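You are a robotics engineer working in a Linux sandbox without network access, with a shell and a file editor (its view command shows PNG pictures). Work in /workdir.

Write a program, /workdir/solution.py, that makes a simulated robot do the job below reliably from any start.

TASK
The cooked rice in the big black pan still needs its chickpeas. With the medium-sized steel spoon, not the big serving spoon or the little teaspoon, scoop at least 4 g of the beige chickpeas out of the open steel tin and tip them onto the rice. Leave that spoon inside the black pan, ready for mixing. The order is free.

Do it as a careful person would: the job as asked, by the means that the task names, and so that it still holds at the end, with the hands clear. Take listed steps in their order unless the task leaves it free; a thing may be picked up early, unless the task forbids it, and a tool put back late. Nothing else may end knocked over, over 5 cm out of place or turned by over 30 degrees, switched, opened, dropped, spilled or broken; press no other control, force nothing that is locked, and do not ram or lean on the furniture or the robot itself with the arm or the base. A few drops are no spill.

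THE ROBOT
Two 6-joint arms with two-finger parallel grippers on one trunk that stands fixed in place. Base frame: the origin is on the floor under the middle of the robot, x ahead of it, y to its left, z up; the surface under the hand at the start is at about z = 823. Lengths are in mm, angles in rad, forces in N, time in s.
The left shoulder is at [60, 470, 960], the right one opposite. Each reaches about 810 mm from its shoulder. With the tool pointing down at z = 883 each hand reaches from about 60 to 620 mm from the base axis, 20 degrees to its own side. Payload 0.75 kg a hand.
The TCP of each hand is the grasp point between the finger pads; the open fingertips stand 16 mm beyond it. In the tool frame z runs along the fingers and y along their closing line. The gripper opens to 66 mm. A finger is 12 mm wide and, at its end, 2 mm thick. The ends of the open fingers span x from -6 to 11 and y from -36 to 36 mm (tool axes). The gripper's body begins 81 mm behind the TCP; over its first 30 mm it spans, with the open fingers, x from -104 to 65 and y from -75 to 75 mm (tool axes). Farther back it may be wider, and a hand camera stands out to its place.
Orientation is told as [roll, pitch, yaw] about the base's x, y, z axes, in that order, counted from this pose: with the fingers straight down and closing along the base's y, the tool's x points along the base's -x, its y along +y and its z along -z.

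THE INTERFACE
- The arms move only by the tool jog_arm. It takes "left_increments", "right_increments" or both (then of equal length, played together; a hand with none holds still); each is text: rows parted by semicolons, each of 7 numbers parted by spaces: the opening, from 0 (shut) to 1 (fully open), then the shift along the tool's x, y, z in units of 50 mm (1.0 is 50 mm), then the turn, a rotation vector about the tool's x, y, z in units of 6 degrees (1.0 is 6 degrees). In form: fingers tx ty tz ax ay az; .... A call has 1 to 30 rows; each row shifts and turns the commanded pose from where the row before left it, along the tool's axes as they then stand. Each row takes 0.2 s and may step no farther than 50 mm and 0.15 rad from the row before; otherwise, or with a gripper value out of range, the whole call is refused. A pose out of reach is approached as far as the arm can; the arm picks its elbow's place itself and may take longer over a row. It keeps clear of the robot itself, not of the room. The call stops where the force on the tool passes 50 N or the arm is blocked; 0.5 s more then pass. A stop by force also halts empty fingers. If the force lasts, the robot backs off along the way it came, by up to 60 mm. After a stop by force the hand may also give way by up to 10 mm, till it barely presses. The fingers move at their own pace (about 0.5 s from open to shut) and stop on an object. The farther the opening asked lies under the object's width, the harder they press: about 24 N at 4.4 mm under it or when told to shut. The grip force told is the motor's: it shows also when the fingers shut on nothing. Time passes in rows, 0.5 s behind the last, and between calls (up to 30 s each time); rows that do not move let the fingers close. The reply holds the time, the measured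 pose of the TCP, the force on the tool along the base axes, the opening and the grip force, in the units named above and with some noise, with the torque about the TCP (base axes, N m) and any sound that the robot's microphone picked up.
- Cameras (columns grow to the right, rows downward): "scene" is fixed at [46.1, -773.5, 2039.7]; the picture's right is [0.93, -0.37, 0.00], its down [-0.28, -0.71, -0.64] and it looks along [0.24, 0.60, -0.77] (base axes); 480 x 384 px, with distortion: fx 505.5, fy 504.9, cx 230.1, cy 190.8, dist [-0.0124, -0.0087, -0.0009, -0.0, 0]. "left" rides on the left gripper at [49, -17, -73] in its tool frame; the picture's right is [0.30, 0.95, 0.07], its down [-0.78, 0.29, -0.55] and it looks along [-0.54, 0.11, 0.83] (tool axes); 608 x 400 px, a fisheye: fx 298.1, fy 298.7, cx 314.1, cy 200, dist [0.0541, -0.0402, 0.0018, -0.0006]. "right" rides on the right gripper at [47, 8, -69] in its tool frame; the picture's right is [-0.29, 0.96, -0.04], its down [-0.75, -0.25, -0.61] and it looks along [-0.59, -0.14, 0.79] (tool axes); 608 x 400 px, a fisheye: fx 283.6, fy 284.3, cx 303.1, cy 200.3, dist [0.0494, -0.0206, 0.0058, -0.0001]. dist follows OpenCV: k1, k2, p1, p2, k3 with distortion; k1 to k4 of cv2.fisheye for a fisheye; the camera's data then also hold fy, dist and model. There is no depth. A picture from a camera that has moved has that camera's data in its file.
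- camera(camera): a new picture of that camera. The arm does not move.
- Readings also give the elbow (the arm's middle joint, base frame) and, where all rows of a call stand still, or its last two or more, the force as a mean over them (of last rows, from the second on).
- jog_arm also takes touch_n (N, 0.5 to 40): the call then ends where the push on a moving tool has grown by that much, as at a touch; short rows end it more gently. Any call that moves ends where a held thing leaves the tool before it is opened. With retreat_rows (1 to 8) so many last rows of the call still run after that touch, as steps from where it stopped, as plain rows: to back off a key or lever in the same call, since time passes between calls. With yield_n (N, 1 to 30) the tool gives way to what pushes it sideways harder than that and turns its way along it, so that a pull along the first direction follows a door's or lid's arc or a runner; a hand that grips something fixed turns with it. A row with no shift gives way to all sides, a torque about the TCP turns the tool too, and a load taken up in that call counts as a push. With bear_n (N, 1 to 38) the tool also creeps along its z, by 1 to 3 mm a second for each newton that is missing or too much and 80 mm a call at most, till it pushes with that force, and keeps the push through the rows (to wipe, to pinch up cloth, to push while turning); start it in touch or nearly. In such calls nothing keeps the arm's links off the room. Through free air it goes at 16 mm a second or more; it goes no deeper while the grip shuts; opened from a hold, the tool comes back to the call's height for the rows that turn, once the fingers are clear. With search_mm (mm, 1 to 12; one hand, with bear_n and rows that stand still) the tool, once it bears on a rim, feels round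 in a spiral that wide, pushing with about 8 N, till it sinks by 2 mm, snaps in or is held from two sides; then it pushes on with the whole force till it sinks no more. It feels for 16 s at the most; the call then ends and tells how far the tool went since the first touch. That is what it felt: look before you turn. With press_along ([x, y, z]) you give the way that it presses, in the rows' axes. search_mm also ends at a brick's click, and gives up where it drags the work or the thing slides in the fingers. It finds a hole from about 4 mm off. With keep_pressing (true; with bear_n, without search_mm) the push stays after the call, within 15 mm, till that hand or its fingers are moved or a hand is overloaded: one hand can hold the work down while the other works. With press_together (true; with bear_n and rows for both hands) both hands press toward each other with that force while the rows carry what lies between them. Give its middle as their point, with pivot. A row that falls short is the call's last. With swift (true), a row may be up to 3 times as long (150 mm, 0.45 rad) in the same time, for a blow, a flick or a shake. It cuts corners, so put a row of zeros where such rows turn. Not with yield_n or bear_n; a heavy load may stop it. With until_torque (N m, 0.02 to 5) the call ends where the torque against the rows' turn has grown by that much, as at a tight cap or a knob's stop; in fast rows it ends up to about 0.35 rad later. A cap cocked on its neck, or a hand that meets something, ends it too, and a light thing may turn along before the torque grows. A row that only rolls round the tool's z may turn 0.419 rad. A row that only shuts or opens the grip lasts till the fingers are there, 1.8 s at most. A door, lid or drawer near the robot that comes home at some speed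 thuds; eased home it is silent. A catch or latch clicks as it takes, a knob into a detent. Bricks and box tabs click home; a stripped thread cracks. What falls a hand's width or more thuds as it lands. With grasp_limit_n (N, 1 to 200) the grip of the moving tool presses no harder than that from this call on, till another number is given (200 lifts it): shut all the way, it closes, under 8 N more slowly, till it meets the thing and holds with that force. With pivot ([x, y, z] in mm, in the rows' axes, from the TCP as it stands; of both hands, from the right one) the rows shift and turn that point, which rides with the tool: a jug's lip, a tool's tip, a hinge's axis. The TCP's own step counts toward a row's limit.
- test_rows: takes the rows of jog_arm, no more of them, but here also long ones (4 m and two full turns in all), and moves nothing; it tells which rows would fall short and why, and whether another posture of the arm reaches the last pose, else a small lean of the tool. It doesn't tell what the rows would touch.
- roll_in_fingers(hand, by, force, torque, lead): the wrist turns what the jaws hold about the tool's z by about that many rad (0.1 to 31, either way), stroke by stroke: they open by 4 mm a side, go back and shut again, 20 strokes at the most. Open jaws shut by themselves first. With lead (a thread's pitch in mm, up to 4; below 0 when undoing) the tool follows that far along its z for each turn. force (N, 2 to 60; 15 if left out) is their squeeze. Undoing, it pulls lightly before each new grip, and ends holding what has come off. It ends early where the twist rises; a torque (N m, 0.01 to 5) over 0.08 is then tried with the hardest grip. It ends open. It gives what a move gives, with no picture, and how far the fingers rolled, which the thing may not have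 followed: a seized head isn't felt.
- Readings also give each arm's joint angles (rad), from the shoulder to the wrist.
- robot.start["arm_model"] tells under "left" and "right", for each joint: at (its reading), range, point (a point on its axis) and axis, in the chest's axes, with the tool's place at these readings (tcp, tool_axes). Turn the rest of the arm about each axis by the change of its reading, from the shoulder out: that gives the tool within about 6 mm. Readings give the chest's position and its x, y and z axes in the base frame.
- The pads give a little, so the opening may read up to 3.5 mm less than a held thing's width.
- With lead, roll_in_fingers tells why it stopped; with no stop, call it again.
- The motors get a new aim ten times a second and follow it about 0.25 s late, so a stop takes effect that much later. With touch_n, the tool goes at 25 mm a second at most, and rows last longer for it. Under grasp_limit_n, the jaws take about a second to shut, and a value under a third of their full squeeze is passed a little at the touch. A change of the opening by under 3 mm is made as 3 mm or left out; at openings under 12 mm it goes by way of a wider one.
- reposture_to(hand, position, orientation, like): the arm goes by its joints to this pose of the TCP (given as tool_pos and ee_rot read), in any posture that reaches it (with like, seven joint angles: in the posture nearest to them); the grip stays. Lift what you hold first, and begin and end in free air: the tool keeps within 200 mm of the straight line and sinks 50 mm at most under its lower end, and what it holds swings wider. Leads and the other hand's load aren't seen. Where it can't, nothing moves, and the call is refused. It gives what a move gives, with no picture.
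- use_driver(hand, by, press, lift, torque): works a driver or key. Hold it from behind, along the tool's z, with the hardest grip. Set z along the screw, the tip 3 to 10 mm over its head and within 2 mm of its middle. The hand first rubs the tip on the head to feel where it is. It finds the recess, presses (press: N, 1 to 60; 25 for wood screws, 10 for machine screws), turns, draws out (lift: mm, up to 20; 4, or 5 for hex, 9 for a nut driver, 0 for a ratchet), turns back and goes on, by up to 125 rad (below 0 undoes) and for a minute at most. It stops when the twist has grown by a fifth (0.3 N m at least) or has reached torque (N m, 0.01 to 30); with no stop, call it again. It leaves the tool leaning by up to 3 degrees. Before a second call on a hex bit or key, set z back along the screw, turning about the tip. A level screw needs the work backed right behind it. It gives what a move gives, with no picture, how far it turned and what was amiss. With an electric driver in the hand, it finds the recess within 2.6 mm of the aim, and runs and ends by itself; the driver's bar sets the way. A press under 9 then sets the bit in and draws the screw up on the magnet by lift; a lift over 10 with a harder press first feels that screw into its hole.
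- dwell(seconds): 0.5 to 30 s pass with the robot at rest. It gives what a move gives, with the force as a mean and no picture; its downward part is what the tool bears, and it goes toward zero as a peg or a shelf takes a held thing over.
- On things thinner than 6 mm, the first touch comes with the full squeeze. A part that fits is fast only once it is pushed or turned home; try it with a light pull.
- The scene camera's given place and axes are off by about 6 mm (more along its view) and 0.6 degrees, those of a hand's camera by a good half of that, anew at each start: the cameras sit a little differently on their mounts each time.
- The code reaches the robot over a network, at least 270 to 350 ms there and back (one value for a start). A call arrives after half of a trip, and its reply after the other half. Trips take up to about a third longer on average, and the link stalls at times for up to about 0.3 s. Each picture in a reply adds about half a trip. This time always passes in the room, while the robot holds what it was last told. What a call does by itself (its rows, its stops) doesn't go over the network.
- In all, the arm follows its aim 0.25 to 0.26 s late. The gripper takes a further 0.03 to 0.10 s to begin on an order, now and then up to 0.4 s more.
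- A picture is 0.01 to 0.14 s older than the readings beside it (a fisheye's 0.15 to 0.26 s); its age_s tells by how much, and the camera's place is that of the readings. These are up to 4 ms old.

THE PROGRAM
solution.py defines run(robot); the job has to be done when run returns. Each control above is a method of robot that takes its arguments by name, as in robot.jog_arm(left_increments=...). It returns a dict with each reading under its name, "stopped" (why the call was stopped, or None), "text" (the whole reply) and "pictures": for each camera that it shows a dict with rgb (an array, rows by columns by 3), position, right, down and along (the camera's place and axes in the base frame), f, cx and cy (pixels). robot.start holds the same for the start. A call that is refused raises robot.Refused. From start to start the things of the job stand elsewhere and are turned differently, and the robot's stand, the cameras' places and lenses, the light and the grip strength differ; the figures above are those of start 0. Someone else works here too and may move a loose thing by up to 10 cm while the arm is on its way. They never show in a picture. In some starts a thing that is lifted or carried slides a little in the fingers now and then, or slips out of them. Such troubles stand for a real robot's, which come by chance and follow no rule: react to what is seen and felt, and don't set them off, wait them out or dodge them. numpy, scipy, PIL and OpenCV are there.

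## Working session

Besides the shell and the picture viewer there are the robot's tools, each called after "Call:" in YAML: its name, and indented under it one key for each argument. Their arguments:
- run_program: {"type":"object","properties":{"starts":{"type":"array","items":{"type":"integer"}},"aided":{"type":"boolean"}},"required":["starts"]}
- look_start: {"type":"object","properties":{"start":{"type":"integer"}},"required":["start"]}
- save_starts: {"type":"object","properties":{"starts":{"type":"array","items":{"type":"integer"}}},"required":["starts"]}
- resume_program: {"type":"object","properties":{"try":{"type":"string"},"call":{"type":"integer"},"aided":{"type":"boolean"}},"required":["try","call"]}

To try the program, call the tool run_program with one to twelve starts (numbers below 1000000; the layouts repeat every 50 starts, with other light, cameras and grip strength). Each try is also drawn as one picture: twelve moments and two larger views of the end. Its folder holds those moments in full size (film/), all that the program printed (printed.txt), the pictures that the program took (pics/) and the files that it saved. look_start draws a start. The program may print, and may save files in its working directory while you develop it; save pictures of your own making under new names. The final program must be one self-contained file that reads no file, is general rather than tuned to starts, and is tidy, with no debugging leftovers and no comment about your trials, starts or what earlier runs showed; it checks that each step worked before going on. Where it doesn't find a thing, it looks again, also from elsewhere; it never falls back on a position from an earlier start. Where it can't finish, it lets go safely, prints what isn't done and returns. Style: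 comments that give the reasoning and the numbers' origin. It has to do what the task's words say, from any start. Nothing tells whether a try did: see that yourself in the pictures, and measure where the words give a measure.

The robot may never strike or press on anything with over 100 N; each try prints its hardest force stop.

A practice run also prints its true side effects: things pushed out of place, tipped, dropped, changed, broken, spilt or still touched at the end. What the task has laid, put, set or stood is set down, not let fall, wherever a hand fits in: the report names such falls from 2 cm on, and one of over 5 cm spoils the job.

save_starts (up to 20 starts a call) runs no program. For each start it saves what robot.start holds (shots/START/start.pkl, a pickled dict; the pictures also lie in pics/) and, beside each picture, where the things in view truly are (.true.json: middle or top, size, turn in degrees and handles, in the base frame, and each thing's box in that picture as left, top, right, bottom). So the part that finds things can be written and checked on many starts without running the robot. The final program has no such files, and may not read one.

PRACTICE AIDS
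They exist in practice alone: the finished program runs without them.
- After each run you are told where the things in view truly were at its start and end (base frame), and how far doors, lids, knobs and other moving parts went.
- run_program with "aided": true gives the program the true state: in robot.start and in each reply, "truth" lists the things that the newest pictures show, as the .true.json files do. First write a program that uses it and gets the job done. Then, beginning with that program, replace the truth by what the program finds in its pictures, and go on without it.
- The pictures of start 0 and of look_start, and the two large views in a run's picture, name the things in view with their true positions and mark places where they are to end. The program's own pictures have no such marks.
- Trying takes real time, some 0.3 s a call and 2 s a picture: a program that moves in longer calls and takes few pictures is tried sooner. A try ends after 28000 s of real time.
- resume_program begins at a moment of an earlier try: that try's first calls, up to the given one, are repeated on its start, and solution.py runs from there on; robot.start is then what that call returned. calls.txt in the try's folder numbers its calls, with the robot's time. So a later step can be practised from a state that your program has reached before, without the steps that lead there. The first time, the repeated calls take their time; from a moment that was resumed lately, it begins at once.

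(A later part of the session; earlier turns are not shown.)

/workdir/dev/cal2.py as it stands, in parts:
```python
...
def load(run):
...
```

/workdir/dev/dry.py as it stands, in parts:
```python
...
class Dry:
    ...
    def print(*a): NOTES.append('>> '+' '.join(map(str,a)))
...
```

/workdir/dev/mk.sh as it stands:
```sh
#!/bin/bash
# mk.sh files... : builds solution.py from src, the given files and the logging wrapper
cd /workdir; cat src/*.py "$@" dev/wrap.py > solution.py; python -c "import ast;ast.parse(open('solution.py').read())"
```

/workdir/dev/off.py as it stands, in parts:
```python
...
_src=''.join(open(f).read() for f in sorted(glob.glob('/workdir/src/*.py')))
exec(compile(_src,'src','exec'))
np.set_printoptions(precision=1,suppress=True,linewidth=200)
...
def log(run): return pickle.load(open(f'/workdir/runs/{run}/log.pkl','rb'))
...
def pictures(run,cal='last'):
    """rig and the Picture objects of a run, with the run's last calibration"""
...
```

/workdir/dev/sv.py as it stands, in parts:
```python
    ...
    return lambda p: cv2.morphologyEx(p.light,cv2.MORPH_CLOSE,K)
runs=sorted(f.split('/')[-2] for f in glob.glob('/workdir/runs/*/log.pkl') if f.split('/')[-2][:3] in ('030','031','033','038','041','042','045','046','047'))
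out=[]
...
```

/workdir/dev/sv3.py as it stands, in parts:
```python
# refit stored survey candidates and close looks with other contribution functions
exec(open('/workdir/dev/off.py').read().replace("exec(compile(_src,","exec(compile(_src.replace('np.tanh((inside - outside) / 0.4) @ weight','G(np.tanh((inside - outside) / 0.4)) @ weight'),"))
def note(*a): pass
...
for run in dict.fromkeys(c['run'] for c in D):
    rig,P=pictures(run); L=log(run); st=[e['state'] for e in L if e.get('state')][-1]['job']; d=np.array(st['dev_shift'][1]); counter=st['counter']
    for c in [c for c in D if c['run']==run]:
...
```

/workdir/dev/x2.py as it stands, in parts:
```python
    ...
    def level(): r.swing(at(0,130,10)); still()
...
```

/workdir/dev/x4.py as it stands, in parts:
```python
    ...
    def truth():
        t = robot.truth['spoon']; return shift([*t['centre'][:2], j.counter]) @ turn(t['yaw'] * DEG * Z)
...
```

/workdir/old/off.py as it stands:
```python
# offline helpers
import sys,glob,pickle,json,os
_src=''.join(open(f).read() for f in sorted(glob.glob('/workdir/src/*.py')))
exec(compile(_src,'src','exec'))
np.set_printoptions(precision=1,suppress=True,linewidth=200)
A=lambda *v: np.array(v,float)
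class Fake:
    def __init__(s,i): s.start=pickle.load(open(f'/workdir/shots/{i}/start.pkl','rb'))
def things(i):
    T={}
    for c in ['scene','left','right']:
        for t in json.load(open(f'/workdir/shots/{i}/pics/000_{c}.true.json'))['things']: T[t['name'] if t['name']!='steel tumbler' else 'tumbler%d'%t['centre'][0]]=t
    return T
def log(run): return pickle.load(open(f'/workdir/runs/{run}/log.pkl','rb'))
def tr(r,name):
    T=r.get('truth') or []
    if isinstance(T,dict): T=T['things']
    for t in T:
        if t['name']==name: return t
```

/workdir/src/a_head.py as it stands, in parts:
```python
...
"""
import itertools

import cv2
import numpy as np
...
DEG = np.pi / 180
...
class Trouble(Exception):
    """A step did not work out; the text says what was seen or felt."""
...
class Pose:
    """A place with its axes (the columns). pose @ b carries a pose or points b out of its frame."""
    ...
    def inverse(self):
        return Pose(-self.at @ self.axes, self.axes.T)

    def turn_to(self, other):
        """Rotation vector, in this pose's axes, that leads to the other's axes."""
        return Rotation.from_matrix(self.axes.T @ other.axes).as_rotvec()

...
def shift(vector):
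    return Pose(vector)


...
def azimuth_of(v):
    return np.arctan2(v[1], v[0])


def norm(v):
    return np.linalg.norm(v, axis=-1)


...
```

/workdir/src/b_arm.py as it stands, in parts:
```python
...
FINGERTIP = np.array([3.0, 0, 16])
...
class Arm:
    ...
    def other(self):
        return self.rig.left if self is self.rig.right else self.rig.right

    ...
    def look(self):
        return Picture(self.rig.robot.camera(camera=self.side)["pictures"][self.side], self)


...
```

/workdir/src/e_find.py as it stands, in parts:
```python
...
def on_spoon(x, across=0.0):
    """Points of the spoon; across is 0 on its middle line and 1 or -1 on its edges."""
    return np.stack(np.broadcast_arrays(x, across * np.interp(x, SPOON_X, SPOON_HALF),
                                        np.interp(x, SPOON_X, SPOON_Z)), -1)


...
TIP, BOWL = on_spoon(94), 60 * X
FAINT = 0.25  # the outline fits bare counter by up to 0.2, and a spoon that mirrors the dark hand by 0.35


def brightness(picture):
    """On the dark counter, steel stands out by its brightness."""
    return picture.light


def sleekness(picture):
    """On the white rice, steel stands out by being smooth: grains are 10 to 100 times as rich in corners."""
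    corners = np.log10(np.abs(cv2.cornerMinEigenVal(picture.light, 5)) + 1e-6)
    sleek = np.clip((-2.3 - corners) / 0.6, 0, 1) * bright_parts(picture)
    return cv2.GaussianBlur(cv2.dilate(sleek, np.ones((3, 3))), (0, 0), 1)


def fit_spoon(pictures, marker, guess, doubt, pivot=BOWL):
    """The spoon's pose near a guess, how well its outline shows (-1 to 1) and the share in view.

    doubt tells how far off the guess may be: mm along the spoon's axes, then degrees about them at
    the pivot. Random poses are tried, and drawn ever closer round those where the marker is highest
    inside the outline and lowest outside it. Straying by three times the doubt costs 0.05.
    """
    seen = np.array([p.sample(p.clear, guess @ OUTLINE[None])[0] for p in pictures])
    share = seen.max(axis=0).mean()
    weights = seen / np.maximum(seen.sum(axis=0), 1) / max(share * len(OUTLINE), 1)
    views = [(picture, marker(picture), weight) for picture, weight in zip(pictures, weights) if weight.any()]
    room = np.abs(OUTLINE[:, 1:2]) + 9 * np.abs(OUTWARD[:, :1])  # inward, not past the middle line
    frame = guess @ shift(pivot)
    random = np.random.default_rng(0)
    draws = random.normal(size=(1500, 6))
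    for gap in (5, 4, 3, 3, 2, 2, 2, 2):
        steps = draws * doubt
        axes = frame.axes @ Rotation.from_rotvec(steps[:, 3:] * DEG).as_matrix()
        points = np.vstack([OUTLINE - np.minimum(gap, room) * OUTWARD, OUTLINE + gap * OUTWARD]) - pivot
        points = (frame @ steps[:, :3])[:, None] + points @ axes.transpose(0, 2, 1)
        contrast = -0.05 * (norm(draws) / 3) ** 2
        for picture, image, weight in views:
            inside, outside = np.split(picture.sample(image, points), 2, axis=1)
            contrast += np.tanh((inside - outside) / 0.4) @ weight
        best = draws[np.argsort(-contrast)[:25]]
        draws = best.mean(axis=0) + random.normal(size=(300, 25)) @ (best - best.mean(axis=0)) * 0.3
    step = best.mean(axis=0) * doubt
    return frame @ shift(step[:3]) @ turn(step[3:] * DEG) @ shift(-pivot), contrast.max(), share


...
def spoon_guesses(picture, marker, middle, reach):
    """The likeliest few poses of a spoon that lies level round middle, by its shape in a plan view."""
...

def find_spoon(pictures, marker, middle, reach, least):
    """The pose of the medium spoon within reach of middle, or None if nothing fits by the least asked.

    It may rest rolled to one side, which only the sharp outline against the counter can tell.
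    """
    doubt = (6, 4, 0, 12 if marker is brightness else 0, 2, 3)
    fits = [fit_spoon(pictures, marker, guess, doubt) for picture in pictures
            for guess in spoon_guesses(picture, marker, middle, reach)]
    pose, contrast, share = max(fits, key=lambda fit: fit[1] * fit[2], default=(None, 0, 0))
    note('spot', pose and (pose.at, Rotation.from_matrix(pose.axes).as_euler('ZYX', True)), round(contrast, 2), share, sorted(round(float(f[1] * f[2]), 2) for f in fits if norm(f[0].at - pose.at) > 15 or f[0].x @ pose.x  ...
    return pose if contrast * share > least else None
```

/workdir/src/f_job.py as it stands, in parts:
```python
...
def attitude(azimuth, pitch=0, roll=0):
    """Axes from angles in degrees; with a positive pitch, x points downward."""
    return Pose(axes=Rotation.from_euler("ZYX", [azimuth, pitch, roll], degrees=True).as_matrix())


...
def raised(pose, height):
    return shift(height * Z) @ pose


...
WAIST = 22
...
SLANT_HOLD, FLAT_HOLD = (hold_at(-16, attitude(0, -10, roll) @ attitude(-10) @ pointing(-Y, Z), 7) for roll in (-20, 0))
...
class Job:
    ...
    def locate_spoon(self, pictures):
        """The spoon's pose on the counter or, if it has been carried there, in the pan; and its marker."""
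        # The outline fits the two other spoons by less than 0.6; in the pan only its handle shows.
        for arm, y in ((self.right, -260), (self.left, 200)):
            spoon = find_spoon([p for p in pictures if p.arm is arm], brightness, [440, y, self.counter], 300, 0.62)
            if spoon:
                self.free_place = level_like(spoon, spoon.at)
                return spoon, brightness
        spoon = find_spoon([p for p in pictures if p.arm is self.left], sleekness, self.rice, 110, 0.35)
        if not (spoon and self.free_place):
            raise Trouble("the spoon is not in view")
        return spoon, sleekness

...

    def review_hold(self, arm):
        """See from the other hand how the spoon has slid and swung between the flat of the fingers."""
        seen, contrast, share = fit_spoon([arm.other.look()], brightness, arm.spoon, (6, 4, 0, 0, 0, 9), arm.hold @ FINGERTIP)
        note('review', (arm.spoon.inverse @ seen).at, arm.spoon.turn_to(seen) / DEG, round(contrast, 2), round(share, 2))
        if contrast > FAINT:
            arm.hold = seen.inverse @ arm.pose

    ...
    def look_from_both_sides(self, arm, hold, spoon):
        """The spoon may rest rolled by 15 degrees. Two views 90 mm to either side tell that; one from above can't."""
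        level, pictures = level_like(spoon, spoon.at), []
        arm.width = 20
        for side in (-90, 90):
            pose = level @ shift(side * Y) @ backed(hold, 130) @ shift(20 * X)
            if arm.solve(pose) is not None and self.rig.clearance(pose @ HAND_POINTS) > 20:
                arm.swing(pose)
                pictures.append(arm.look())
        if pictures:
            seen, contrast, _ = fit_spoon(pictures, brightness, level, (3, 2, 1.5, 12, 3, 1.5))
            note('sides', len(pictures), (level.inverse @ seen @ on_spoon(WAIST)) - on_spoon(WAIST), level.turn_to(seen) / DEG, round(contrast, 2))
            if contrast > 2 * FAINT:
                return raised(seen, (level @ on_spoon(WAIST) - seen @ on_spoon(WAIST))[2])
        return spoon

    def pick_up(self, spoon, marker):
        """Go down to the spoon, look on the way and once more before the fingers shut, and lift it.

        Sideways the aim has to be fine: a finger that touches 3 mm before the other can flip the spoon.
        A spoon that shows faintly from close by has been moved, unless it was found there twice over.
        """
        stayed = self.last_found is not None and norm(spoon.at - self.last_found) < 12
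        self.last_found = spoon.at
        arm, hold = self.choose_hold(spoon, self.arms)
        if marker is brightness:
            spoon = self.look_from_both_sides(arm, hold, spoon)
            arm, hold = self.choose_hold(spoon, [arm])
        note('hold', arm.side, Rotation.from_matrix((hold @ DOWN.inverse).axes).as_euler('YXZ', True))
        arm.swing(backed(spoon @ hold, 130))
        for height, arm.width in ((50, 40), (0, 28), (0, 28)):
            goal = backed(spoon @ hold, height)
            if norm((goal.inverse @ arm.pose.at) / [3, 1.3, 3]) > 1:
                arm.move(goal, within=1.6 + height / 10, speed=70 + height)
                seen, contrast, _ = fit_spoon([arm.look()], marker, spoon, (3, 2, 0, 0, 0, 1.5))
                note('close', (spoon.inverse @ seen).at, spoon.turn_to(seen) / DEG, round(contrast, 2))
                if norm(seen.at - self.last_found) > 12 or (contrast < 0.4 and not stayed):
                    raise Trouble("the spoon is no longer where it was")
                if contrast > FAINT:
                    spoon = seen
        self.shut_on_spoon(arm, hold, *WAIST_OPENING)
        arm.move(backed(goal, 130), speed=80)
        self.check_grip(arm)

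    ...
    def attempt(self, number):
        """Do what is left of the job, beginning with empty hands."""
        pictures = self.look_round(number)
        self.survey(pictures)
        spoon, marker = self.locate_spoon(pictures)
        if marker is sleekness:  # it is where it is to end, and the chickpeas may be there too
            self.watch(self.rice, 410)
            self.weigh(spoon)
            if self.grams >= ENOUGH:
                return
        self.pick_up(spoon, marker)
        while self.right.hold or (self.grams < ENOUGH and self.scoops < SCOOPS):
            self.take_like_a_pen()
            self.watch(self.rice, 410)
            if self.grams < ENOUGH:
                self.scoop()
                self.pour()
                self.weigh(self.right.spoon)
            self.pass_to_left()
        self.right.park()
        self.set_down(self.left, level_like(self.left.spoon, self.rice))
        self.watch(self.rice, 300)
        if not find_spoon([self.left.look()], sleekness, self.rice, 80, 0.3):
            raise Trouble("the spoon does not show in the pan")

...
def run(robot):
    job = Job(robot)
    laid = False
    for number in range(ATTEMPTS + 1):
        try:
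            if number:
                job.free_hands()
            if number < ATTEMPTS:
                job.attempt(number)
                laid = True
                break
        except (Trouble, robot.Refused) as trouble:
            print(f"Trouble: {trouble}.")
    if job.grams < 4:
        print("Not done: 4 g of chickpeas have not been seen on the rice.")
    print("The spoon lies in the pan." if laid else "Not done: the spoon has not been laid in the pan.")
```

```bash
cd /workdir && cat > dev/sv5.py <<'E'
exec(open('/workdir/dev/off.py').read().replace("exec(compile(_src,","exec(compile(_src.replace('np.tanh((inside - outside) / 0.4) @ weight','G(np.tanh((inside - outside) / 0.4)) @ weight'),"))
import functools
def note(*a): pass
V={'t':lambda t:t,'abs':np.abs}
def raw(p): return np.clip((-2.3-np.log10(np.abs(cv2.cornerMinEigenVal(p.light,5))+1e-6))/0.6,0,1)
def fin(s): return cv2.GaussianBlur(cv2.dilate(s,np.ones((3,3))),(0,0),1)
def tophat(p): return fin(cv2.morphologyEx(raw(p),cv2.MORPH_TOPHAT,np.ones((21,21))))
def dark(p):
    c=cv2.morphologyEx(p.light,cv2.MORPH_CLOSE,np.ones((4,4)))
    return np.maximum(sleekness(p),np.clip((cv2.morphologyEx(c,cv2.MORPH_BLACKHAT,np.ones((21,21)))-0.6)/0.6,0,1))
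MK={k:functools.lru_cache(16)(f) for k,f in dict(now=sleekness,tophat=tophat,dark=dark).items()}
runs=sorted(f.split('/')[-2] for f in glob.glob('/workdir/runs/*/log.pkl') if f.split('/')[-2][:3] in ('038','041','042','046','047'))
R=[];F=[]
def rich(v): return Pose(v[1],np.array(v[2]))
for run in runs[int(sys.argv[1])::2]:
    rig,P=pictures(run); L=log(run); st=[e['state'] for e in L if e.get('state')][-1]['job']; d=np.array(st['dev_shift'][1]); rice=np.array(st['rice'][1])
    for p in P:
        if 'review_hold' in p.tag:
            e=[e for e in L if e['n']<p.n and e.get('state')][-1]; arm=p.arm.other; rig.reading=p.e['reading']
            arm.hold=FLAT_HOLD if arm.side=='left' else rich(e['state']['right']['hold']); t=p.truth['spoon']
            for v,G in V.items():
                f,con,_=fit_spoon([p],brightness,arm.spoon,(6,4,0,0,0,9),arm.hold@FINGERTIP)
                R.append(dict(run=run,n=p.n,side=arm.side,v=v,con=con,h=f.inverse@(d+t['handles'][0]),yaw=(t['yaw']-azimuth_of(f.x)/DEG+180)%360-180))
    sets=[('empty',[p for p in P if p.arm.side=='left' and 16<p.n<24],110)]
    if P[-1].arm.side=='left': sets.append(('end',[P[-1]],80))
    if run=='047_start133': sets+=[('dark',[p for p in P if p.arm.side=='left' and a<p.n<a+12],110) for a in (233,257)]
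    for name,g,reach in sets:
        for m,v in (('now','t'),('now','abs'),('tophat','abs'),('dark','abs')):
            G=V[v]; fits=[fit_spoon(g,MK[m],q,(6,4,0,0,2,3)) for p in g for q in spoon_guesses(p,MK[m],rice,reach)]
            f=max(fits,key=lambda f:f[1]*f[2],default=(Pose(),0,0))
            F.append(dict(run=run,name=name,m=m,v=v,s=f[1]*f[2],err=norm((f[0].at-d-g[-1].truth['spoon']['centre'])[:2])))
pickle.dump((R,F),open(f'/workdir/dev/sv5_{sys.argv[1]}.pkl','wb'))
E
cat > dev/sv6.py <<'E'
import pickle,numpy as np
np.set_printoptions(precision=2,suppress=True,linewidth=200)
a,b=[pickle.load(open(f'/workdir/dev/sv5_{i}.pkl','rb')) for i in (0,1)]; R=a[0]+b[0]; F=a[1]+b[1]
for side in ('left','right'):
    for v in ('t','abs'):
        K=[r for r in R if r['side']==side and r['v']==v]
        print(side,v,len(K),'con',np.sort([r['con'] for r in K])[:5],'y',np.sort([abs(r['h'][1]) for r in K])[-5:],'x',np.sort([r['h'][0] for r in K])[[0,1,-2,-1]],'yaw',np.sort([abs(r['yaw']) for r in K])[-4:])
for m,v in dict.fromkeys((f['m'],f['v']) for f in F):
    K=lambda n:[f for f in F if (f['m'],f['v'],f['name'])==(m,v,n)]
    print(m,v,'end',np.sort([f['s'] for f in K('end')])[:5],'err',np.sort([f['err'] for f in K('end')])[-4:],'empty',np.sort([f['s'] for f in K('empty')])[-4:],'dark',np.array([(f['s'],f['err']) for f in K('dark')]).ravel())
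E
export OMP_NUM_THREADS=1; time (python dev/sv5.py 0 & python dev/sv5.py 1; wait); python dev/sv6.py
```

```text
left t 49 con [0.33 0.72 0.72 0.75 0.75] y [2.96 3.48 3.87 4.06 4.55] x [-29.31 -29.17 -22.43  18.88] yaw [1.28 1.32 1.33 3.92]
left abs 49 con [0.42 0.77 0.79 0.79 0.8 ] y [2.87 3.67 4.02 4.05 4.46] x [-29.27 -29.21 -22.84  17.04] yaw [1.38 1.42 1.54 3.2 ]
right t 51 con [0.54 0.54 0.54 0.55 0.55] y [2.46 2.52 2.75 3.22 3.92] x [-31.59 -31.08 -19.77 -13.98] yaw [3.54 3.6  3.71 3.73]
right abs 51 con [0.66 0.69 0.69 0.7  0.7 ] y [2.31 2.57 2.76 3.62 7.55] x [-33.1  -33.08 -21.79 -19.24] yaw [ 1.92  2.67  3.31 12.64]
now t end [0.44 0.46 0.46 0.52 0.55] err [ 5.06  5.46  5.75 14.82] empty [0.14 0.15 0.16 0.2 ] dark [ 0.13 48.61  0.14 67.07]
now abs end [0.44 0.47 0.48 0.53 0.56] err [5.59 5.97 7.81 9.42] empty [0.31 0.33 0.37 0.39] dark [ 0.24 52.24  0.28 32.82]
tophat abs end [0.44 0.48 0.49 0.55 0.56] err [5.37 5.46 5.97 6.59] empty [0.35 0.35 0.37 0.39] dark [  0.33  52.68   0.3  130.73]
dark abs end [0.5  0.52 0.52 0.58 0.59] err [ 4.97  5.21  5.76 11.75] empty [0.31 0.33 0.35 0.46] dark [  0.3  117.13   0.33 112.4 ]
real	5m39.010s
user	9m41.966s
sys	0m4.502s
```

```bash
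cd /workdir && cat >> dev/sv6.py <<'E'
print('---')
for r in R:
    if any(abs(q['yaw'])>3.2 or abs(q['h'][0]+26)>7 for q in R if (q['run'],q['n'])==(r['run'],r['n'])): print(r['run'],r['n'],r['side'],r['v'],round(r['con'],2),r['h'].round(1),round(r['yaw'],1))
E
python dev/sv6.py | sed -n '/---/,$p'
```

```text
---
038_start28 91 right t 0.61 [-24.5  -2.5   7.2] 3.4
038_start28 91 right abs 0.74 [-25.3  -1.1   7.2] -1.7
041_start36 189 right t 0.57 [-31.1  -0.1   6.8] 3.5
041_start36 189 right abs 0.66 [-26.7  -7.6   6.8] 12.6
042_start72 97 right t 0.6 [-25.9  -0.2   8.2] 3.3
042_start72 97 right abs 0.78 [-23.3   1.4   8.2] -0.3
042_start74 147 right t 0.59 [-27.6   1.4   5. ] 3.6
042_start74 147 right abs 0.74 [-28.4   1.9   5. ] 0.2
046_start18 94 right t 0.6 [-26.    0.2   8.5] 1.9
046_start18 94 right abs 0.69 [-33.1   0.9   8.5] 0.4
038_start1 92 right t 0.54 [-14.   -1.3  12.1] -3.0
038_start1 92 right abs 0.69 [-19.2  -1.4  12.1] -0.6
038_start27 68 left t 0.33 [18.9 -3.9 23. ] -3.9
038_start27 68 left abs 0.42 [17.  -4.1 23. ] -3.2
038_start30 90 right t 0.55 [-30.4   0.9   8.7] 2.2
038_start30 90 right abs 0.77 [-25.6   1.9   8.7] -3.3
042_start73 221 right t 0.67 [-25.5  -0.3   8.2] -0.3
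042_start73 221 right abs 0.79 [-33.1   0.8   8.2] -0.9
042_start85 88 right t 0.61 [-26.1  -3.9   9.4] 3.3
042_start85 88 right abs 0.76 [-24.7  -3.6   9.4] 0.4
046_start22 92 right t 0.6 [-24.2  -0.3   9. ] 3.7
046_start22 92 right abs 0.73 [-21.8  -0.6   9. ] 1.2
047_start65 100 right t 0.65 [-25.2   0.3   8.7] 3.7
047_start65 100 right abs 0.79 [-24.7  -0.3   8.7] 0.6
```

```bash
cd /workdir && python - <<'E'
def edit(p,pairs):
    s=open(p).read()
    for a,b in pairs:
        assert s.count(a)==1,(s.count(a),a)
        s=s.replace(a,b)
    open(p,'w').write(s)
edit('src/a_head.py',[("import itertools\n","import itertools\nfrom collections import namedtuple\n")])
edit('src/e_find.py',[
('''FAINT = 0.25  # the outline fits bare counter by up to 0.2, and a spoon that mirrors the dark hand by 0.35
''',''),
('''    """On the dark counter, steel stands out by its brightness."""
''',''),
('''def fit_spoon(pictures, marker, guess, doubt, pivot=BOWL):
    """The spoon's pose near a guess, how well its outline shows (-1 to 1) and the share in view.

    doubt tells how far off the guess may be: mm along the spoon's axes, then degrees about them at
    the pivot. Random poses are tried, and drawn ever closer round those where the marker is highest
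    inside the outline and lowest outside it. Straying by three times the doubt costs 0.05.
''','''# How the spoon shows: the marker that is higher inside its outline than outside, whether lower counts
# too, and the fit that other things stay under. Steel is dark where it mirrors the pan or the hand;
# only the counter is plain enough to go by that. There the two other spoons fit by two thirds.
Backdrop = namedtuple("Backdrop", "marker either_way chance")
ON_COUNTER = Backdrop(brightness, True, 0.71)
ON_RICE = Backdrop(sleekness, False, 0.3)
IN_THE_AIR = Backdrop(brightness, False, 0.25)


def fit_spoon(pictures, backdrop, guess, doubt, pivot=BOWL):
    """The spoon's pose near a guess, how well its outline fits (1 at best) and the share in view.

    doubt tells how far off the guess may be: mm along the spoon's axes, then degrees about them at
    the pivot. Random poses are tried, and drawn ever closer round those where the marker differs
    most across the outline. Straying by three times the doubt costs 0.05.
'''),
("views = [(picture, marker(picture), weight) for picture, weight in zip(pictures, weights) if weight.any()]",
 "views = [(p, backdrop.marker(p), weight) for p, weight in zip(pictures, weights) if weight.any()]"),
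("            contrast += np.tanh((inside - outside) / 0.4) @ weight\n",
 "            edge = np.tanh((inside - outside) / 0.4)\n            contrast += (abs(edge) if backdrop.either_way else edge) @ weight\n"),
('''def find_spoon(pictures, marker, middle, reach, least):
    """The pose of the medium spoon within reach of middle, or None if nothing fits by the least asked.
''','''def find_spoon(pictures, backdrop, middle, reach):
    """The pose of the medium spoon within reach of middle, or None.
'''),
("12 if marker is brightness else 0","8 if backdrop is ON_COUNTER else 0"),
("fit_spoon(pictures, marker, guess, doubt) for","fit_spoon(pictures, backdrop, guess, doubt) for"),
("spoon_guesses(picture, marker, middle, reach)]","spoon_guesses(picture, backdrop.marker, middle, reach)]"),
("contrast * share > least","contrast * share > backdrop.chance"),
])
edit('src/f_job.py',[
('''in the pan; and its marker."""
        # The outline fits the two other spoons by less than 0.6; in the pan only its handle shows.
''','''in the pan; and which of them."""
'''),
("brightness, [440, y, self.counter], 300, 0.62)","ON_COUNTER, [440, y, self.counter], 300)"),
("return spoon, brightness","return spoon, ON_COUNTER"),
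("sleekness, self.rice, 110, 0.35)","ON_RICE, self.rice, 110)"),
("return spoon, sleekness","return spoon, ON_RICE"),
("        seen, contrast, share = fit_spoon([arm.other.look()], brightness, arm.spoon, (6, 4, 0, 0, 0, 9), arm.hold @ FINGERTIP)",
 "        grip = arm.hold @ FINGERTIP\n        seen, fit, _ = fit_spoon([arm.other.look()], IN_THE_AIR, arm.spoon, (6, 4, 0, 0, 0, 9), grip)"),
("round(contrast, 2), round(share, 2))\n        if contrast > FAINT:","round(fit, 2))\n        if fit > IN_THE_AIR.chance:"),
('''        if pictures:
            seen, contrast, _ = fit_spoon(pictures, brightness, level, (3, 2, 1.5, 12, 3, 1.5))
            note('sides', len(pictures), (level.inverse @ seen @ on_spoon(WAIST)) - on_spoon(WAIST), level.turn_to(seen) / DEG, round(contrast, 2))
            if contrast > 2 * FAINT:
                return raised(seen, (level @ on_spoon(WAIST) - seen @ on_spoon(WAIST))[2])
        return spoon
''','''        if not pictures:
            return spoon
        seen, fit, _ = fit_spoon(pictures, ON_COUNTER, level, (3, 2, 1.5, 12, 3, 1.5))
        note('sides', len(pictures), (level.inverse @ seen @ on_spoon(WAIST)) - on_spoon(WAIST), level.turn_to(seen) / DEG, round(fit, 2))
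        if fit < ON_COUNTER.chance:
            return spoon
        return raised(seen, (level @ on_spoon(WAIST) - seen @ on_spoon(WAIST))[2])  # the counter tells its height best
'''),
("def pick_up(self, spoon, marker):","def pick_up(self, spoon, backdrop):"),
("        if marker is brightness:\n","        if backdrop is ON_COUNTER:\n"),
("seen, contrast, _ = fit_spoon([arm.look()], marker, spoon,","seen, fit, _ = fit_spoon([arm.look()], backdrop, spoon,"),
("/ DEG, round(contrast, 2))\n                if norm(seen.at - self.last_found) > 12 or (contrast < 0.4 and not stayed):","/ DEG, round(fit, 2))\n                if norm(seen.at - self.last_found) > 12 or (fit < backdrop.chance and not stayed):"),
("if contrast > FAINT:","if fit > backdrop.chance:"),
("spoon, marker = self.locate_spoon","spoon, backdrop = self.locate_spoon"),
("if marker is sleekness:","if backdrop is ON_RICE:"),
("self.pick_up(spoon, marker)","self.pick_up(spoon, backdrop)"),
("sleekness, self.rice, 80, 0.3)","ON_RICE, self.rice, 80)"),
])
E
grep -n "FAINT\|marker\|contrast" src/f_job.py
cat > dev/side2.py <<'E'
exec(open('/workdir/dev/off.py').read())
def note(*a): pass
rng=np.random.default_rng(0)
for st in (73,74,83,60,71,78):
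    run=f'045_start{st}'; rig,P=pictures(run)
    L=log(run); state=[e['state'] for e in L if e.get('state')][-1]
    d=np.array(state['job']['dev_shift'][1]); counter=state['job']['counter']
    S=[p for p in P if 'side_look' in p.tag]
    groups=[]
    for p in S:
        if groups and p.n-groups[-1][-1].n<=3: groups[-1].append(p)
        else: groups.append([p])
    o=[]
    for g in groups:
        t=g[-1].truth['spoon']; roll=t['tilt']*(1 if t['tilt']>15 else -1 if t['tilt']>12 else 0)
        G=shift([*(d+t['centre'])[:2],counter])@attitude(t['yaw'])@shift(rng.normal(size=3)*[2,1,0])
        f,c,sh=fit_spoon(g,ON_COUNTER,G,(3,2,1.5,12,3,1.5))
        r=Rotation.from_matrix(f.axes).as_euler('ZYX',True)
        o.append(f"{len(g)}: {roll}->{r[2]:.0f} c{c:.2f}")
    print(st,' | '.join(o))
E
OMP_NUM_THREADS=1 python dev/side2.py
```

```text
73 2: 0->0 c0.91 | 2: 17->10 c0.86 | 2: 0->0 c0.87 | 2: -14->-11 c0.89 | 2: 17->9 c0.86 | 2: 0->-0 c0.91
74 2: 0->10 c0.85 | 2: -14->-11 c0.86 | 2: -14->-10 c0.85 | 2: -14->-9 c0.85 | 2: -14->-11 c0.89 | 2: -14->-11 c0.87
83 2: 0->-0 c0.91 | 2: -14->-12 c0.93 | 2: -14->-9 c0.94 | 2: 0->4 c0.89 | 2: 17->9 c0.86 | 2: 0->2 c0.94
60 1: 0->-5 c0.96 | 1: 0->-0 c0.93 | 2: 17->8 c0.90 | 2: 17->10 c0.90 | 2: 17->10 c0.90 | 2: 17->8 c0.89
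71 2: 0->3 c0.92 | 2: 0->-1 c0.92 | 2: 17->14 c0.91 | 2: 0->-2 c0.91 | 2: 0->5 c0.90 | 2: 0->5 c0.92
78 2: 0->3 c0.88 | 1: 17->12 c0.91 | 1: 17->10 c0.93 | 1: 17->15 c0.89 | 2: 17->13 c0.88 | 2: 0->2 c0.90
```

```bash
cd /workdir && cat > dev/ed.py <<'E'
def edit(p,*pairs):
    p='/workdir/src/'+p; s=open(p).read()
    for a,b in pairs:
        assert s.count(a)==1,(s.count(a),a)
        s=s.replace(a,b)
    open(p,'w').write(s)
E
python - <<'E'
exec(open('/workdir/dev/ed.py').read())
edit('f_job.py',('''        if fit < ON_COUNTER.chance:
            return spoon
''','''        if fit < ON_COUNTER.chance:
            raise Trouble("the spoon does not show from closer by")
'''),
('''"Not done: the spoon has not been laid in the pan."''','''"Not done: the spoon has not been seen lying in the pan."'''))
E
dev/mk.sh && OMP_NUM_THREADS=1 python dev/dry.py "[3]"
```

```text
3 ok 137 1688 {'obs': (8, 'scoop', False), 'hand': (33, 'take_over', False), 'up': (24, 'scoop'), 'x': (-30, 'pour'), 'low': (-253, 'pour')} 3
```

Call:
run_program:
  starts: [133,74,57,58,59,61,63,64,66,75,76,80]
  aided: true

```text
start 133: the program ran to its end; ended at 285 s after 105 calls; force stops 0; side effects: none; picture: runs/048_start133/film.png
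truly, at the start (base frame, mm): spoon middle [504.0, -192.0, 826.0], turned -168.0 degrees; chickpea tin middle [434.0, -24.0, 867.0], turned -177.0 degrees; black cooking pan middle [431.0, 267.0, 874.0], turned -96.0 degrees; steel tumbler middle [630.0, -62.0, 863.0], turned -47.0 degrees
truly, at the end (base frame, mm): spoon middle [429.0, 269.0, 868.0], turned 45.0 degrees; chickpea tin middle [434.0, -24.0, 867.0], turned -177.0 degrees; black cooking pan middle [431.0, 267.0, 874.0], turned -96.0 degrees; top left drawer unit drawer middle [556.0, 318.0, 688.0], slid to 0.0 (shut 0.0, open 475.0); tea pan middle [456.0, -760.0, 866.0], turned -88.0 degrees; sponge middle [384.0, 688.0, 833.0]
truly, parts that move: large burner knob turns from 0 (shut) to 180 (open) degrees: 0 at the start, 0 to 0 on the way, 0 at the end; left pot cupboard door turns from 0 (shut) to 108 (open) degrees: 0 at the start, 0 to 0 on the way, 0 at the end; top left drawer unit drawer slides from 0 (shut) to 475 (open) mm: 0 at the start, 0 to 0 on the way, 0 at the end; rice cooker heat dial turns from 210 (shut) to 0 (open) degrees: 210 at the start, 210 to 210 on the way, 210 at the end; blender speed dial turns from 0 (shut) to 120 (open) degrees: 0 at the start, 0 to 0 on the way, 0 at the end
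About 6.5 g of chickpeas show on the rice.
The spoon lies in the pan.

start 74: the program ran to its end; ended at 272 s after 107 calls; force stops 0; side effects: none; picture: runs/048_start74/film.png
truly, at the start (base frame, mm): spoon middle [381.0, -128.0, 820.0], turned -92.0 degrees; chickpea tin middle [518.0, -149.0, 861.0], turned -129.0 degrees; black cooking pan middle [479.0, 181.0, 868.0], turned -165.0 degrees; steel tumbler middle [647.0, -140.0, 857.0], turned -59.0 degrees
truly, at the end (base frame, mm): spoon middle [478.0, 184.0, 861.0], turned 65.0 degrees; chickpea tin middle [518.0, -150.0, 861.0], turned -129.0 degrees; black cooking pan middle [479.0, 181.0, 868.0], turned -165.0 degrees; chickpea tin lid middle [587.0, 470.0, 819.0], turned -52.0 degrees; top left drawer unit drawer middle [548.0, 239.0, 682.0], slid to 0.0 (shut 0.0, open 475.0); sponge middle [377.0, 609.0, 828.0]
truly, parts that move: top left drawer unit drawer slides from 0 (shut) to 475 (open) mm: 0 at the start, 0 to 0 on the way, 0 at the end; rice cooker heat dial turns from 210 (shut) to 0 (open) degrees: 210 at the start, 210 to 210 on the way, 210 at the end; left pot cupboard door turns from 0 (shut) to 108 (open) degrees: 0 at the start, 0 to 0 on the way, 0 at the end
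About 7.8 g of chickpeas show on the rice.
The spoon lies in the pan.

start 57: the program ran to its end; ended at 291 s after 111 calls; force stops 0; side effects: none; picture: runs/048_start57/film.png
truly, at the start (base frame, mm): spoon middle [287.0, -262.0, 827.0], turned -74.0 degrees; chickpea tin middle [365.0, -106.0, 869.0], turned 11.0 degrees; black cooking pan middle [442.0, 190.0, 875.0], turned -78.0 degrees; steel tumbler middle [467.0, -134.0, 865.0], turned -98.0 degrees; steel tumbler middle [600.0, -220.0, 865.0], turned -47.0 degrees
truly, at the end (base frame, mm): spoon middle [442.0, 190.0, 868.0], turned 67.0 degrees; chickpea tin middle [366.0, -105.0, 869.0], turned 11.0 degrees; black cooking pan middle [442.0, 190.0, 875.0], turned -78.0 degrees; chickpea tin lid middle [564.0, 447.0, 826.0], turned -41.0 degrees; tea pan middle [331.0, -795.0, 868.0], turned -90.0 degrees; steel rice spoon middle [511.0, -509.0, 830.0], turned -78.0 degrees; rice cooker heat dial middle [745.0, 169.0, 871.0], turned to 210.0 degrees (shut 210.0, open 0.0); steel tumbler middle [467.0, -134.0, 865.0], turned -98.0 degrees; teaspoon middle [562.0, -391.0, 823.0], turned -97.0 degrees
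truly, parts that move: rice cooker heat dial turns from 210 (shut) to 0 (open) degrees: 210 at the start, 210 to 210 on the way, 210 at the end; top left drawer unit drawer slides from 0 (shut) to 475 (open) mm: 0 at the start, 0 to 0 on the way, 0 at the end; blender speed dial turns from 0 (shut) to 120 (open) degrees: 0 at the start, 0 to 0 on the way, 0 at the end; large burner knob turns from 0 (shut) to 180 (open) degrees: 0 at the start, 0 to 0 on the way, 0 at the end
About 8.8 g of chickpeas show on the rice.
The spoon lies in the pan.

start 58: the program ran to its end; ended at 286 s after 114 calls; force stops 0; side effects: none; picture: runs/048_start58/film.png
truly, at the start (base frame, mm): spoon middle [323.0, -325.0, 831.0], turned 113.0 degrees; chickpea tin middle [321.0, -157.0, 872.0], turned 132.0 degrees; black cooking pan middle [443.0, 102.0, 878.0], turned 180.0 degrees; steel tumbler middle [472.0, -212.0, 868.0], turned -146.0 degrees; steel tumbler middle [542.0, -286.0, 868.0], turned -137.0 degrees
truly, at the end (base frame, mm): spoon middle [440.0, 103.0, 869.0], turned 37.0 degrees; chickpea tin middle [322.0, -157.0, 872.0], turned 132.0 degrees; black cooking pan middle [443.0, 102.0, 878.0], turned 180.0 degrees; steel rice spoon middle [460.0, -519.0, 834.0], turned -79.0 degrees; chickpea tin lid middle [615.0, 349.0, 830.0], turned -46.0 degrees; steel tumbler middle [472.0, -212.0, 868.0], turned -146.0 degrees; teaspoon middle [553.0, -450.0, 827.0], turned -94.0 degrees; steel tumbler middle [542.0, -286.0, 868.0], turned -137.0 degrees; rice cooker heat dial middle [766.0, 66.0, 874.0], turned to 210.0 degrees (shut 210.0, open 0.0)
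truly, parts that move: rice cooker heat dial turns from 210 (shut) to 0 (open) degrees: 210 at the start, 210 to 210 on the way, 210 at the end; top left drawer unit drawer slides from 0 (shut) to 475 (open) mm: 0 at the start, 0 to 0 on the way, 0 at the end; left pot cupboard door turns from 0 (shut) to 108 (open) degrees: 0 at the start, 0 to 0 on the way, 0 at the end; blender speed dial turns from 0 (shut) to 120 (open) degrees: 0 at the start, 0 to 0 on the way, 0 at the end
About 14.2 g of chickpeas show on the rice.
The spoon lies in the pan.

start 59: the program ran to its end; ended at 276 s after 109 calls; force stops 0; side effects: none; picture: runs/048_start59/film.png
truly, at the start (base frame, mm): spoon middle [383.0, -312.0, 823.0], turned -141.0 degrees; chickpea tin middle [414.0, -167.0, 864.0], turned -5.0 degrees; black cooking pan middle [489.0, 148.0, 871.0], turned 96.0 degrees; steel tumbler middle [561.0, -273.0, 860.0], turned -58.0 degrees; steel tumbler middle [638.0, -184.0, 860.0], turned -128.0 degrees
truly, at the end (base frame, mm): spoon middle [488.0, 150.0, 866.0], turned 62.0 degrees; chickpea tin middle [414.0, -167.0, 864.0], turned -5.0 degrees; black cooking pan middle [489.0, 148.0, 871.0], turned 96.0 degrees; top left drawer unit drawer middle [517.0, 213.0, 685.0], slid to 0.0 (shut 0.0, open 475.0); chickpea tin lid middle [661.0, 438.0, 822.0], turned -33.0 degrees; rice cooker heat dial middle [788.0, 108.0, 866.0], turned to 210.0 degrees (shut 210.0, open 0.0); sponge middle [353.0, 587.0, 831.0]
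truly, parts that move: rice cooker heat dial turns from 210 (shut) to 0 (open) degrees: 210 at the start, 210 to 210 on the way, 210 at the end; top left drawer unit drawer slides from 0 (shut) to 475 (open) mm: 0 at the start, 0 to 0 on the way, 0 at the end; large burner knob turns from 0 (shut) to 180 (open) degrees: 0 at the start, 0 to 0 on the way, 0 at the end; left pot cupboard door turns from 0 (shut) to 108 (open) degrees: 0 at the start, 0 to 0 on the way, 0 at the end; blender speed dial turns from 0 (shut) to 120 (open) degrees: 0 at the start, 0 to 0 on the way, 0 at the end
About 9.5 g of chickpeas show on the rice.
The spoon lies in the pan.

start 61: the program ran to its end; ended at 281 s after 109 calls; force stops 0; side effects: none; picture: runs/048_start61/film.png
truly, at the start (base frame, mm): spoon middle [431.0, -250.0, 821.0], turned -31.0 degrees; chickpea tin middle [505.0, -128.0, 863.0], turned -96.0 degrees; black cooking pan middle [423.0, 134.0, 869.0], turned 111.0 degrees; steel tumbler middle [623.0, -88.0, 859.0], turned -136.0 degrees
truly, at the end (base frame, mm): spoon middle [423.0, 135.0, 864.0], turned 43.0 degrees; chickpea tin middle [505.0, -128.0, 863.0], turned -96.0 degrees; black cooking pan middle [423.0, 134.0, 869.0], turned 111.0 degrees; chickpea tin lid middle [577.0, 434.0, 820.0], turned -123.0 degrees; top left drawer unit drawer middle [527.0, 247.0, 684.0], slid to 0.0 (shut 0.0, open 475.0); steel tumbler middle [623.0, -88.0, 859.0], turned -136.0 degrees
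truly, parts that move: rice cooker heat dial turns from 210 (shut) to 0 (open) degrees: 210 at the start, 210 to 210 on the way, 210 at the end; top left drawer unit drawer slides from 0 (shut) to 475 (open) mm: 0 at the start, 0 to 0 on the way, 0 at the end; large burner knob turns from 0 (shut) to 180 (open) degrees: 0 at the start, 0 to 0 on the way, 0 at the end; left pot cupboard door turns from 0 (shut) to 108 (open) degrees: 0 at the start, 0 to 0 on the way, 0 at the end; blender speed dial turns from 0 (shut) to 120 (open) degrees: 0 at the start, 0 to 0 on the way, 0 at the end
About 11.3 g of chickpeas show on the rice.
The spoon lies in the pan.

start 63: the program ran to its end; ended at 280 s after 107 calls; force stops 0; side effects: none; picture: runs/048_start63/film.png
truly, at the start (base frame, mm): spoon middle [389.0, -185.0, 823.0], turned -90.0 degrees; chickpea tin middle [262.0, -85.0, 864.0], turned -140.0 degrees; black cooking pan middle [471.0, 210.0, 871.0], turned -22.0 degrees; steel tumbler middle [478.0, -141.0, 860.0], turned -71.0 degrees; steel tumbler middle [586.0, -188.0, 860.0], turned -135.0 degrees
truly, at the end (base frame, mm): spoon middle [474.0, 211.0, 865.0], turned 67.0 degrees; chickpea tin middle [262.0, -85.0, 864.0], turned -140.0 degrees; black cooking pan middle [471.0, 210.0, 871.0], turned -22.0 degrees; chickpea tin lid middle [558.0, 521.0, 822.0], turned -102.0 degrees; tea pan middle [363.0, -754.0, 863.0], turned -94.0 degrees; steel rice spoon middle [505.0, -457.0, 826.0], turned -91.0 degrees; rice cooker heat dial middle [748.0, 181.0, 866.0], turned to 210.0 degrees (shut 210.0, open 0.0)
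truly, parts that move: rice cooker heat dial turns from 210 (shut) to 0 (open) degrees: 210 at the start, 210 to 210 on the way, 210 at the end; large burner knob turns from 0 (shut) to 180 (open) degrees: 0 at the start, 0 to 0 on the way, 0 at the end; left pot cupboard door turns from 0 (shut) to 108 (open) degrees: 0 at the start, 0 to 0 on the way, 0 at the end; blender speed dial turns from 0 (shut) to 120 (open) degrees: 0 at the start, 0 to 0 on the way, 0 at the end; second left drawer unit drawer slides from 0 (shut) to 475 (open) mm: 0 at the start, 0 to 0 on the way, 0 at the end
About 10.2 g of chickpeas show on the rice.
The spoon lies in the pan.

start 64: the program ran to its end; ended at 290 s after 114 calls; force stops 0; side effects: none; picture: runs/048_start64/film.png
truly, at the start (base frame, mm): spoon middle [294.0, -277.0, 825.0], turned 87.0 degrees; chickpea tin middle [351.0, -129.0, 866.0], turned -171.0 degrees; black cooking pan middle [513.0, 142.0, 873.0], turned -19.0 degrees; steel tumbler middle [556.0, -170.0, 862.0], turned -94.0 degrees; steel tumbler middle [561.0, -283.0, 862.0], turned -78.0 degrees
truly, at the end (base frame, mm): spoon middle [497.0, 148.0, 862.0], turned 72.0 degrees; chickpea tin middle [351.0, -129.0, 866.0], turned -171.0 degrees; black cooking pan middle [513.0, 142.0, 873.0], turned -19.0 degrees; chickpea tin lid middle [677.0, 374.0, 824.0], turned -120.0 degrees; top left drawer unit drawer middle [527.0, 223.0, 687.0], slid to 0.0 (shut 0.0, open 475.0); rice cooker heat dial middle [791.0, 99.0, 868.0], turned to 210.0 degrees (shut 210.0, open 0.0); steel rice spoon middle [506.0, -555.0, 828.0], turned -79.0 degrees; steel tumbler middle [556.0, -170.0, 862.0], turned -94.0 degrees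; tea pan middle [325.0, -841.0, 865.0], turned -93.0 degrees
truly, parts that move: rice cooker heat dial turns from 210 (shut) to 0 (open) degrees: 210 at the start, 210 to 210 on the way, 210 at the end; top left drawer unit drawer slides from 0 (shut) to 475 (open) mm: 0 at the start, 0 to 0 on the way, 0 at the end; left pot cupboard door turns from 0 (shut) to 108 (open) degrees: 0 at the start, 0 to 0 on the way, 0 at the end; blender speed dial turns from 0 (shut) to 120 (open) degrees: 0 at the start, 0 to 0 on the way, 0 at the end
About 8.6 g of chickpeas show on the rice.
The spoon lies in the pan.

start 66: the program ran to its end; ended at 350 s after 142 calls; force stops 0; side effects: none; picture: runs/048_start66/film.png
truly, at the start (base frame, mm): spoon middle [441.0, -276.0, 829.0], turned 106.0 degrees; chickpea tin middle [354.0, -110.0, 870.0], turned -97.0 degrees; black cooking pan middle [469.0, 169.0, 876.0], turned 78.0 degrees
truly, at the end (base frame, mm): spoon middle [468.0, 170.0, 873.0], turned 68.0 degrees; chickpea tin middle [355.0, -110.0, 870.0], turned -97.0 degrees; black cooking pan middle [469.0, 169.0, 876.0], turned 78.0 degrees; chickpea tin lid middle [510.0, 500.0, 828.0], turned -129.0 degrees; top left drawer unit drawer middle [497.0, 279.0, 691.0], slid to 0.0 (shut 0.0, open 475.0); rice cooker heat dial middle [776.0, 197.0, 872.0], turned to 210.0 degrees (shut 210.0, open 0.0); steel rice spoon middle [553.0, -454.0, 832.0], turned -93.0 degrees
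truly, parts that move: rice cooker heat dial turns from 210 (shut) to 0 (open) degrees: 210 at the start, 210 to 210 on the way, 210 at the end; top left drawer unit drawer slides from 0 (shut) to 475 (open) mm: 0 at the start, 0 to 0 on the way, 0 at the end; large burner knob turns from 0 (shut) to 180 (open) degrees: 0 at the start, 0 to 0 on the way, 0 at the end; left pot cupboard door turns from 0 (shut) to 108 (open) degrees: 0 at the start, 0 to 0 on the way, 0 at the end; blender speed dial turns from 0 (shut) to 120 (open) degrees: 0 at the start, 0 to 0 on the way, 0 at the end; second left drawer unit drawer slides from 0 (shut) to 475 (open) mm: 0 at the start, 0 to 0 on the way, 0 at the end
Trouble: the spoon is no longer where it was.
About 10.9 g of chickpeas show on the rice.
The spoon lies in the pan.

start 75: the program ran to its end; ended at 279 s after 103 calls; force stops 0; side effects: none; picture: runs/048_start75/film.png
truly, at the start (base frame, mm): spoon middle [392.0, -296.0, 835.0], turned -3.0 degrees; chickpea tin middle [431.0, -86.0, 876.0], turned -176.0 degrees; black cooking pan middle [460.0, 177.0, 883.0], turned 175.0 degrees; steel tumbler middle [543.0, -60.0, 872.0], turned -144.0 degrees; steel tumbler middle [627.0, -191.0, 872.0], turned -76.0 degrees
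truly, at the end (base frame, mm): spoon middle [464.0, 190.0, 874.0], turned 64.0 degrees; chickpea tin middle [434.0, -85.0, 876.0], turned -177.0 degrees; black cooking pan middle [460.0, 177.0, 883.0], turned 175.0 degrees; top left drawer unit drawer middle [481.0, 289.0, 697.0], slid to 0.0 (shut 0.0, open 475.0); steel tumbler middle [543.0, -60.0, 872.0], turned -144.0 degrees; chickpea tin lid middle [617.0, 461.0, 834.0], turned -74.0 degrees; rice cooker heat dial middle [758.0, 200.0, 878.0], turned to 210.0 degrees (shut 210.0, open 0.0); tea pan middle [418.0, -792.0, 876.0], turned -86.0 degrees; steel rice spoon middle [557.0, -419.0, 838.0], turned -75.0 degrees
truly, parts that move: rice cooker heat dial turns from 210 (shut) to 0 (open) degrees: 210 at the start, 210 to 210 on the way, 210 at the end; top left drawer unit drawer slides from 0 (shut) to 475 (open) mm: 0 at the start, 0 to 0 on the way, 0 at the end; large burner knob turns from 0 (shut) to 180 (open) degrees: 0 at the start, 0 to 0 on the way, 0 at the end; blender speed dial turns from 0 (shut) to 120 (open) degrees: 0 at the start, 0 to 0 on the way, 0 at the end
About 10.7 g of chickpeas show on the rice.
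The spoon lies in the pan.

start 76: the program ran to its end; ended at 266 s after 104 calls; force stops 0; side effects: none; picture: runs/048_start76/film.png
truly, at the start (base frame, mm): spoon middle [394.0, -342.0, 838.0], turned 26.0 degrees; chickpea tin middle [374.0, -166.0, 879.0], turned -37.0 degrees; black cooking pan middle [404.0, 135.0, 886.0], turned -171.0 degrees; steel tumbler middle [514.0, -205.0, 875.0], turned -119.0 degrees; steel tumbler middle [558.0, -298.0, 875.0], turned -131.0 degrees
truly, at the end (base frame, mm): spoon middle [404.0, 135.0, 877.0], turned 42.0 degrees; chickpea tin middle [374.0, -166.0, 879.0], turned -37.0 degrees; black cooking pan middle [404.0, 135.0, 886.0], turned -171.0 degrees; chickpea tin lid middle [552.0, 434.0, 837.0], turned -53.0 degrees; top left drawer unit drawer middle [493.0, 216.0, 700.0], slid to 0.0 (shut 0.0, open 475.0); steel rice spoon middle [495.0, -545.0, 841.0], turned -54.0 degrees; sponge middle [327.0, 589.0, 845.0]; steel tumbler middle [558.0, -298.0, 875.0], turned -131.0 degrees
truly, parts that move: rice cooker heat dial turns from 210 (shut) to 0 (open) degrees: 210 at the start, 210 to 210 on the way, 210 at the end; top left drawer unit drawer slides from 0 (shut) to 475 (open) mm: 0 at the start, 0 to 0 on the way, 0 at the end; blender speed dial turns from 0 (shut) to 120 (open) degrees: 0 at the start, 0 to 0 on the way, 0 at the end; large burner knob turns from 0 (shut) to 180 (open) degrees: 0 at the start, 0 to 0 on the way, 0 at the end; left pot cupboard door turns from 0 (shut) to 108 (open) degrees: 0 at the start, 0 to 0 on the way, 0 at the end
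About 10.7 g of chickpeas show on the rice.
The spoon lies in the pan.

start 80: the program ran to its end; ended at 286 s after 107 calls; force stops 0; side effects: none; picture: runs/048_start80/film.png
truly, at the start (base frame, mm): spoon middle [296.0, -243.0, 824.0], turned -59.0 degrees; chickpea tin middle [425.0, -250.0, 865.0], turned 172.0 degrees; black cooking pan middle [459.0, 95.0, 872.0], turned 75.0 degrees; steel tumbler middle [550.0, -204.0, 861.0], turned -78.0 degrees; steel tumbler middle [565.0, -314.0, 861.0], turned -98.0 degrees; teaspoon middle [583.0, -450.0, 820.0], turned -92.0 degrees; lemon middle [641.0, -399.0, 837.0], turned -92.0 degrees
truly, at the end (base frame, mm): spoon middle [457.0, 103.0, 866.0], turned 60.0 degrees; chickpea tin middle [428.0, -248.0, 865.0], turned 171.0 degrees; black cooking pan middle [459.0, 95.0, 872.0], turned 75.0 degrees; chickpea tin lid middle [573.0, 388.0, 823.0], turned -77.0 degrees; top left drawer unit drawer middle [512.0, 191.0, 686.0], slid to 0.0 (shut 0.0, open 475.0); steel rice spoon middle [507.0, -543.0, 827.0], turned -81.0 degrees; tea pan middle [344.0, -812.0, 865.0], turned -111.0 degrees; rice cooker heat dial middle [778.0, 73.0, 867.0], turned to 210.0 degrees (shut 210.0, open 0.0); steel tumbler middle [550.0, -204.0, 861.0], turned -78.0 degrees; steel tumbler middle [565.0, -314.0, 861.0], turned -98.0 degrees
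truly, parts that move: rice cooker heat dial turns from 210 (shut) to 0 (open) degrees: 210 at the start, 210 to 210 on the way, 210 at the end; top left drawer unit drawer slides from 0 (shut) to 475 (open) mm: 0 at the start, 0 to 0 on the way, 0 at the end; left pot cupboard door turns from 0 (shut) to 108 (open) degrees: 0 at the start, 0 to 0 on the way, 0 at the end; blender speed dial turns from 0 (shut) to 120 (open) degrees: 0 at the start, 0 to 0 on the way, 0 at the end
About 8.8 g of chickpeas show on the rice.
The spoon lies in the pan.
```

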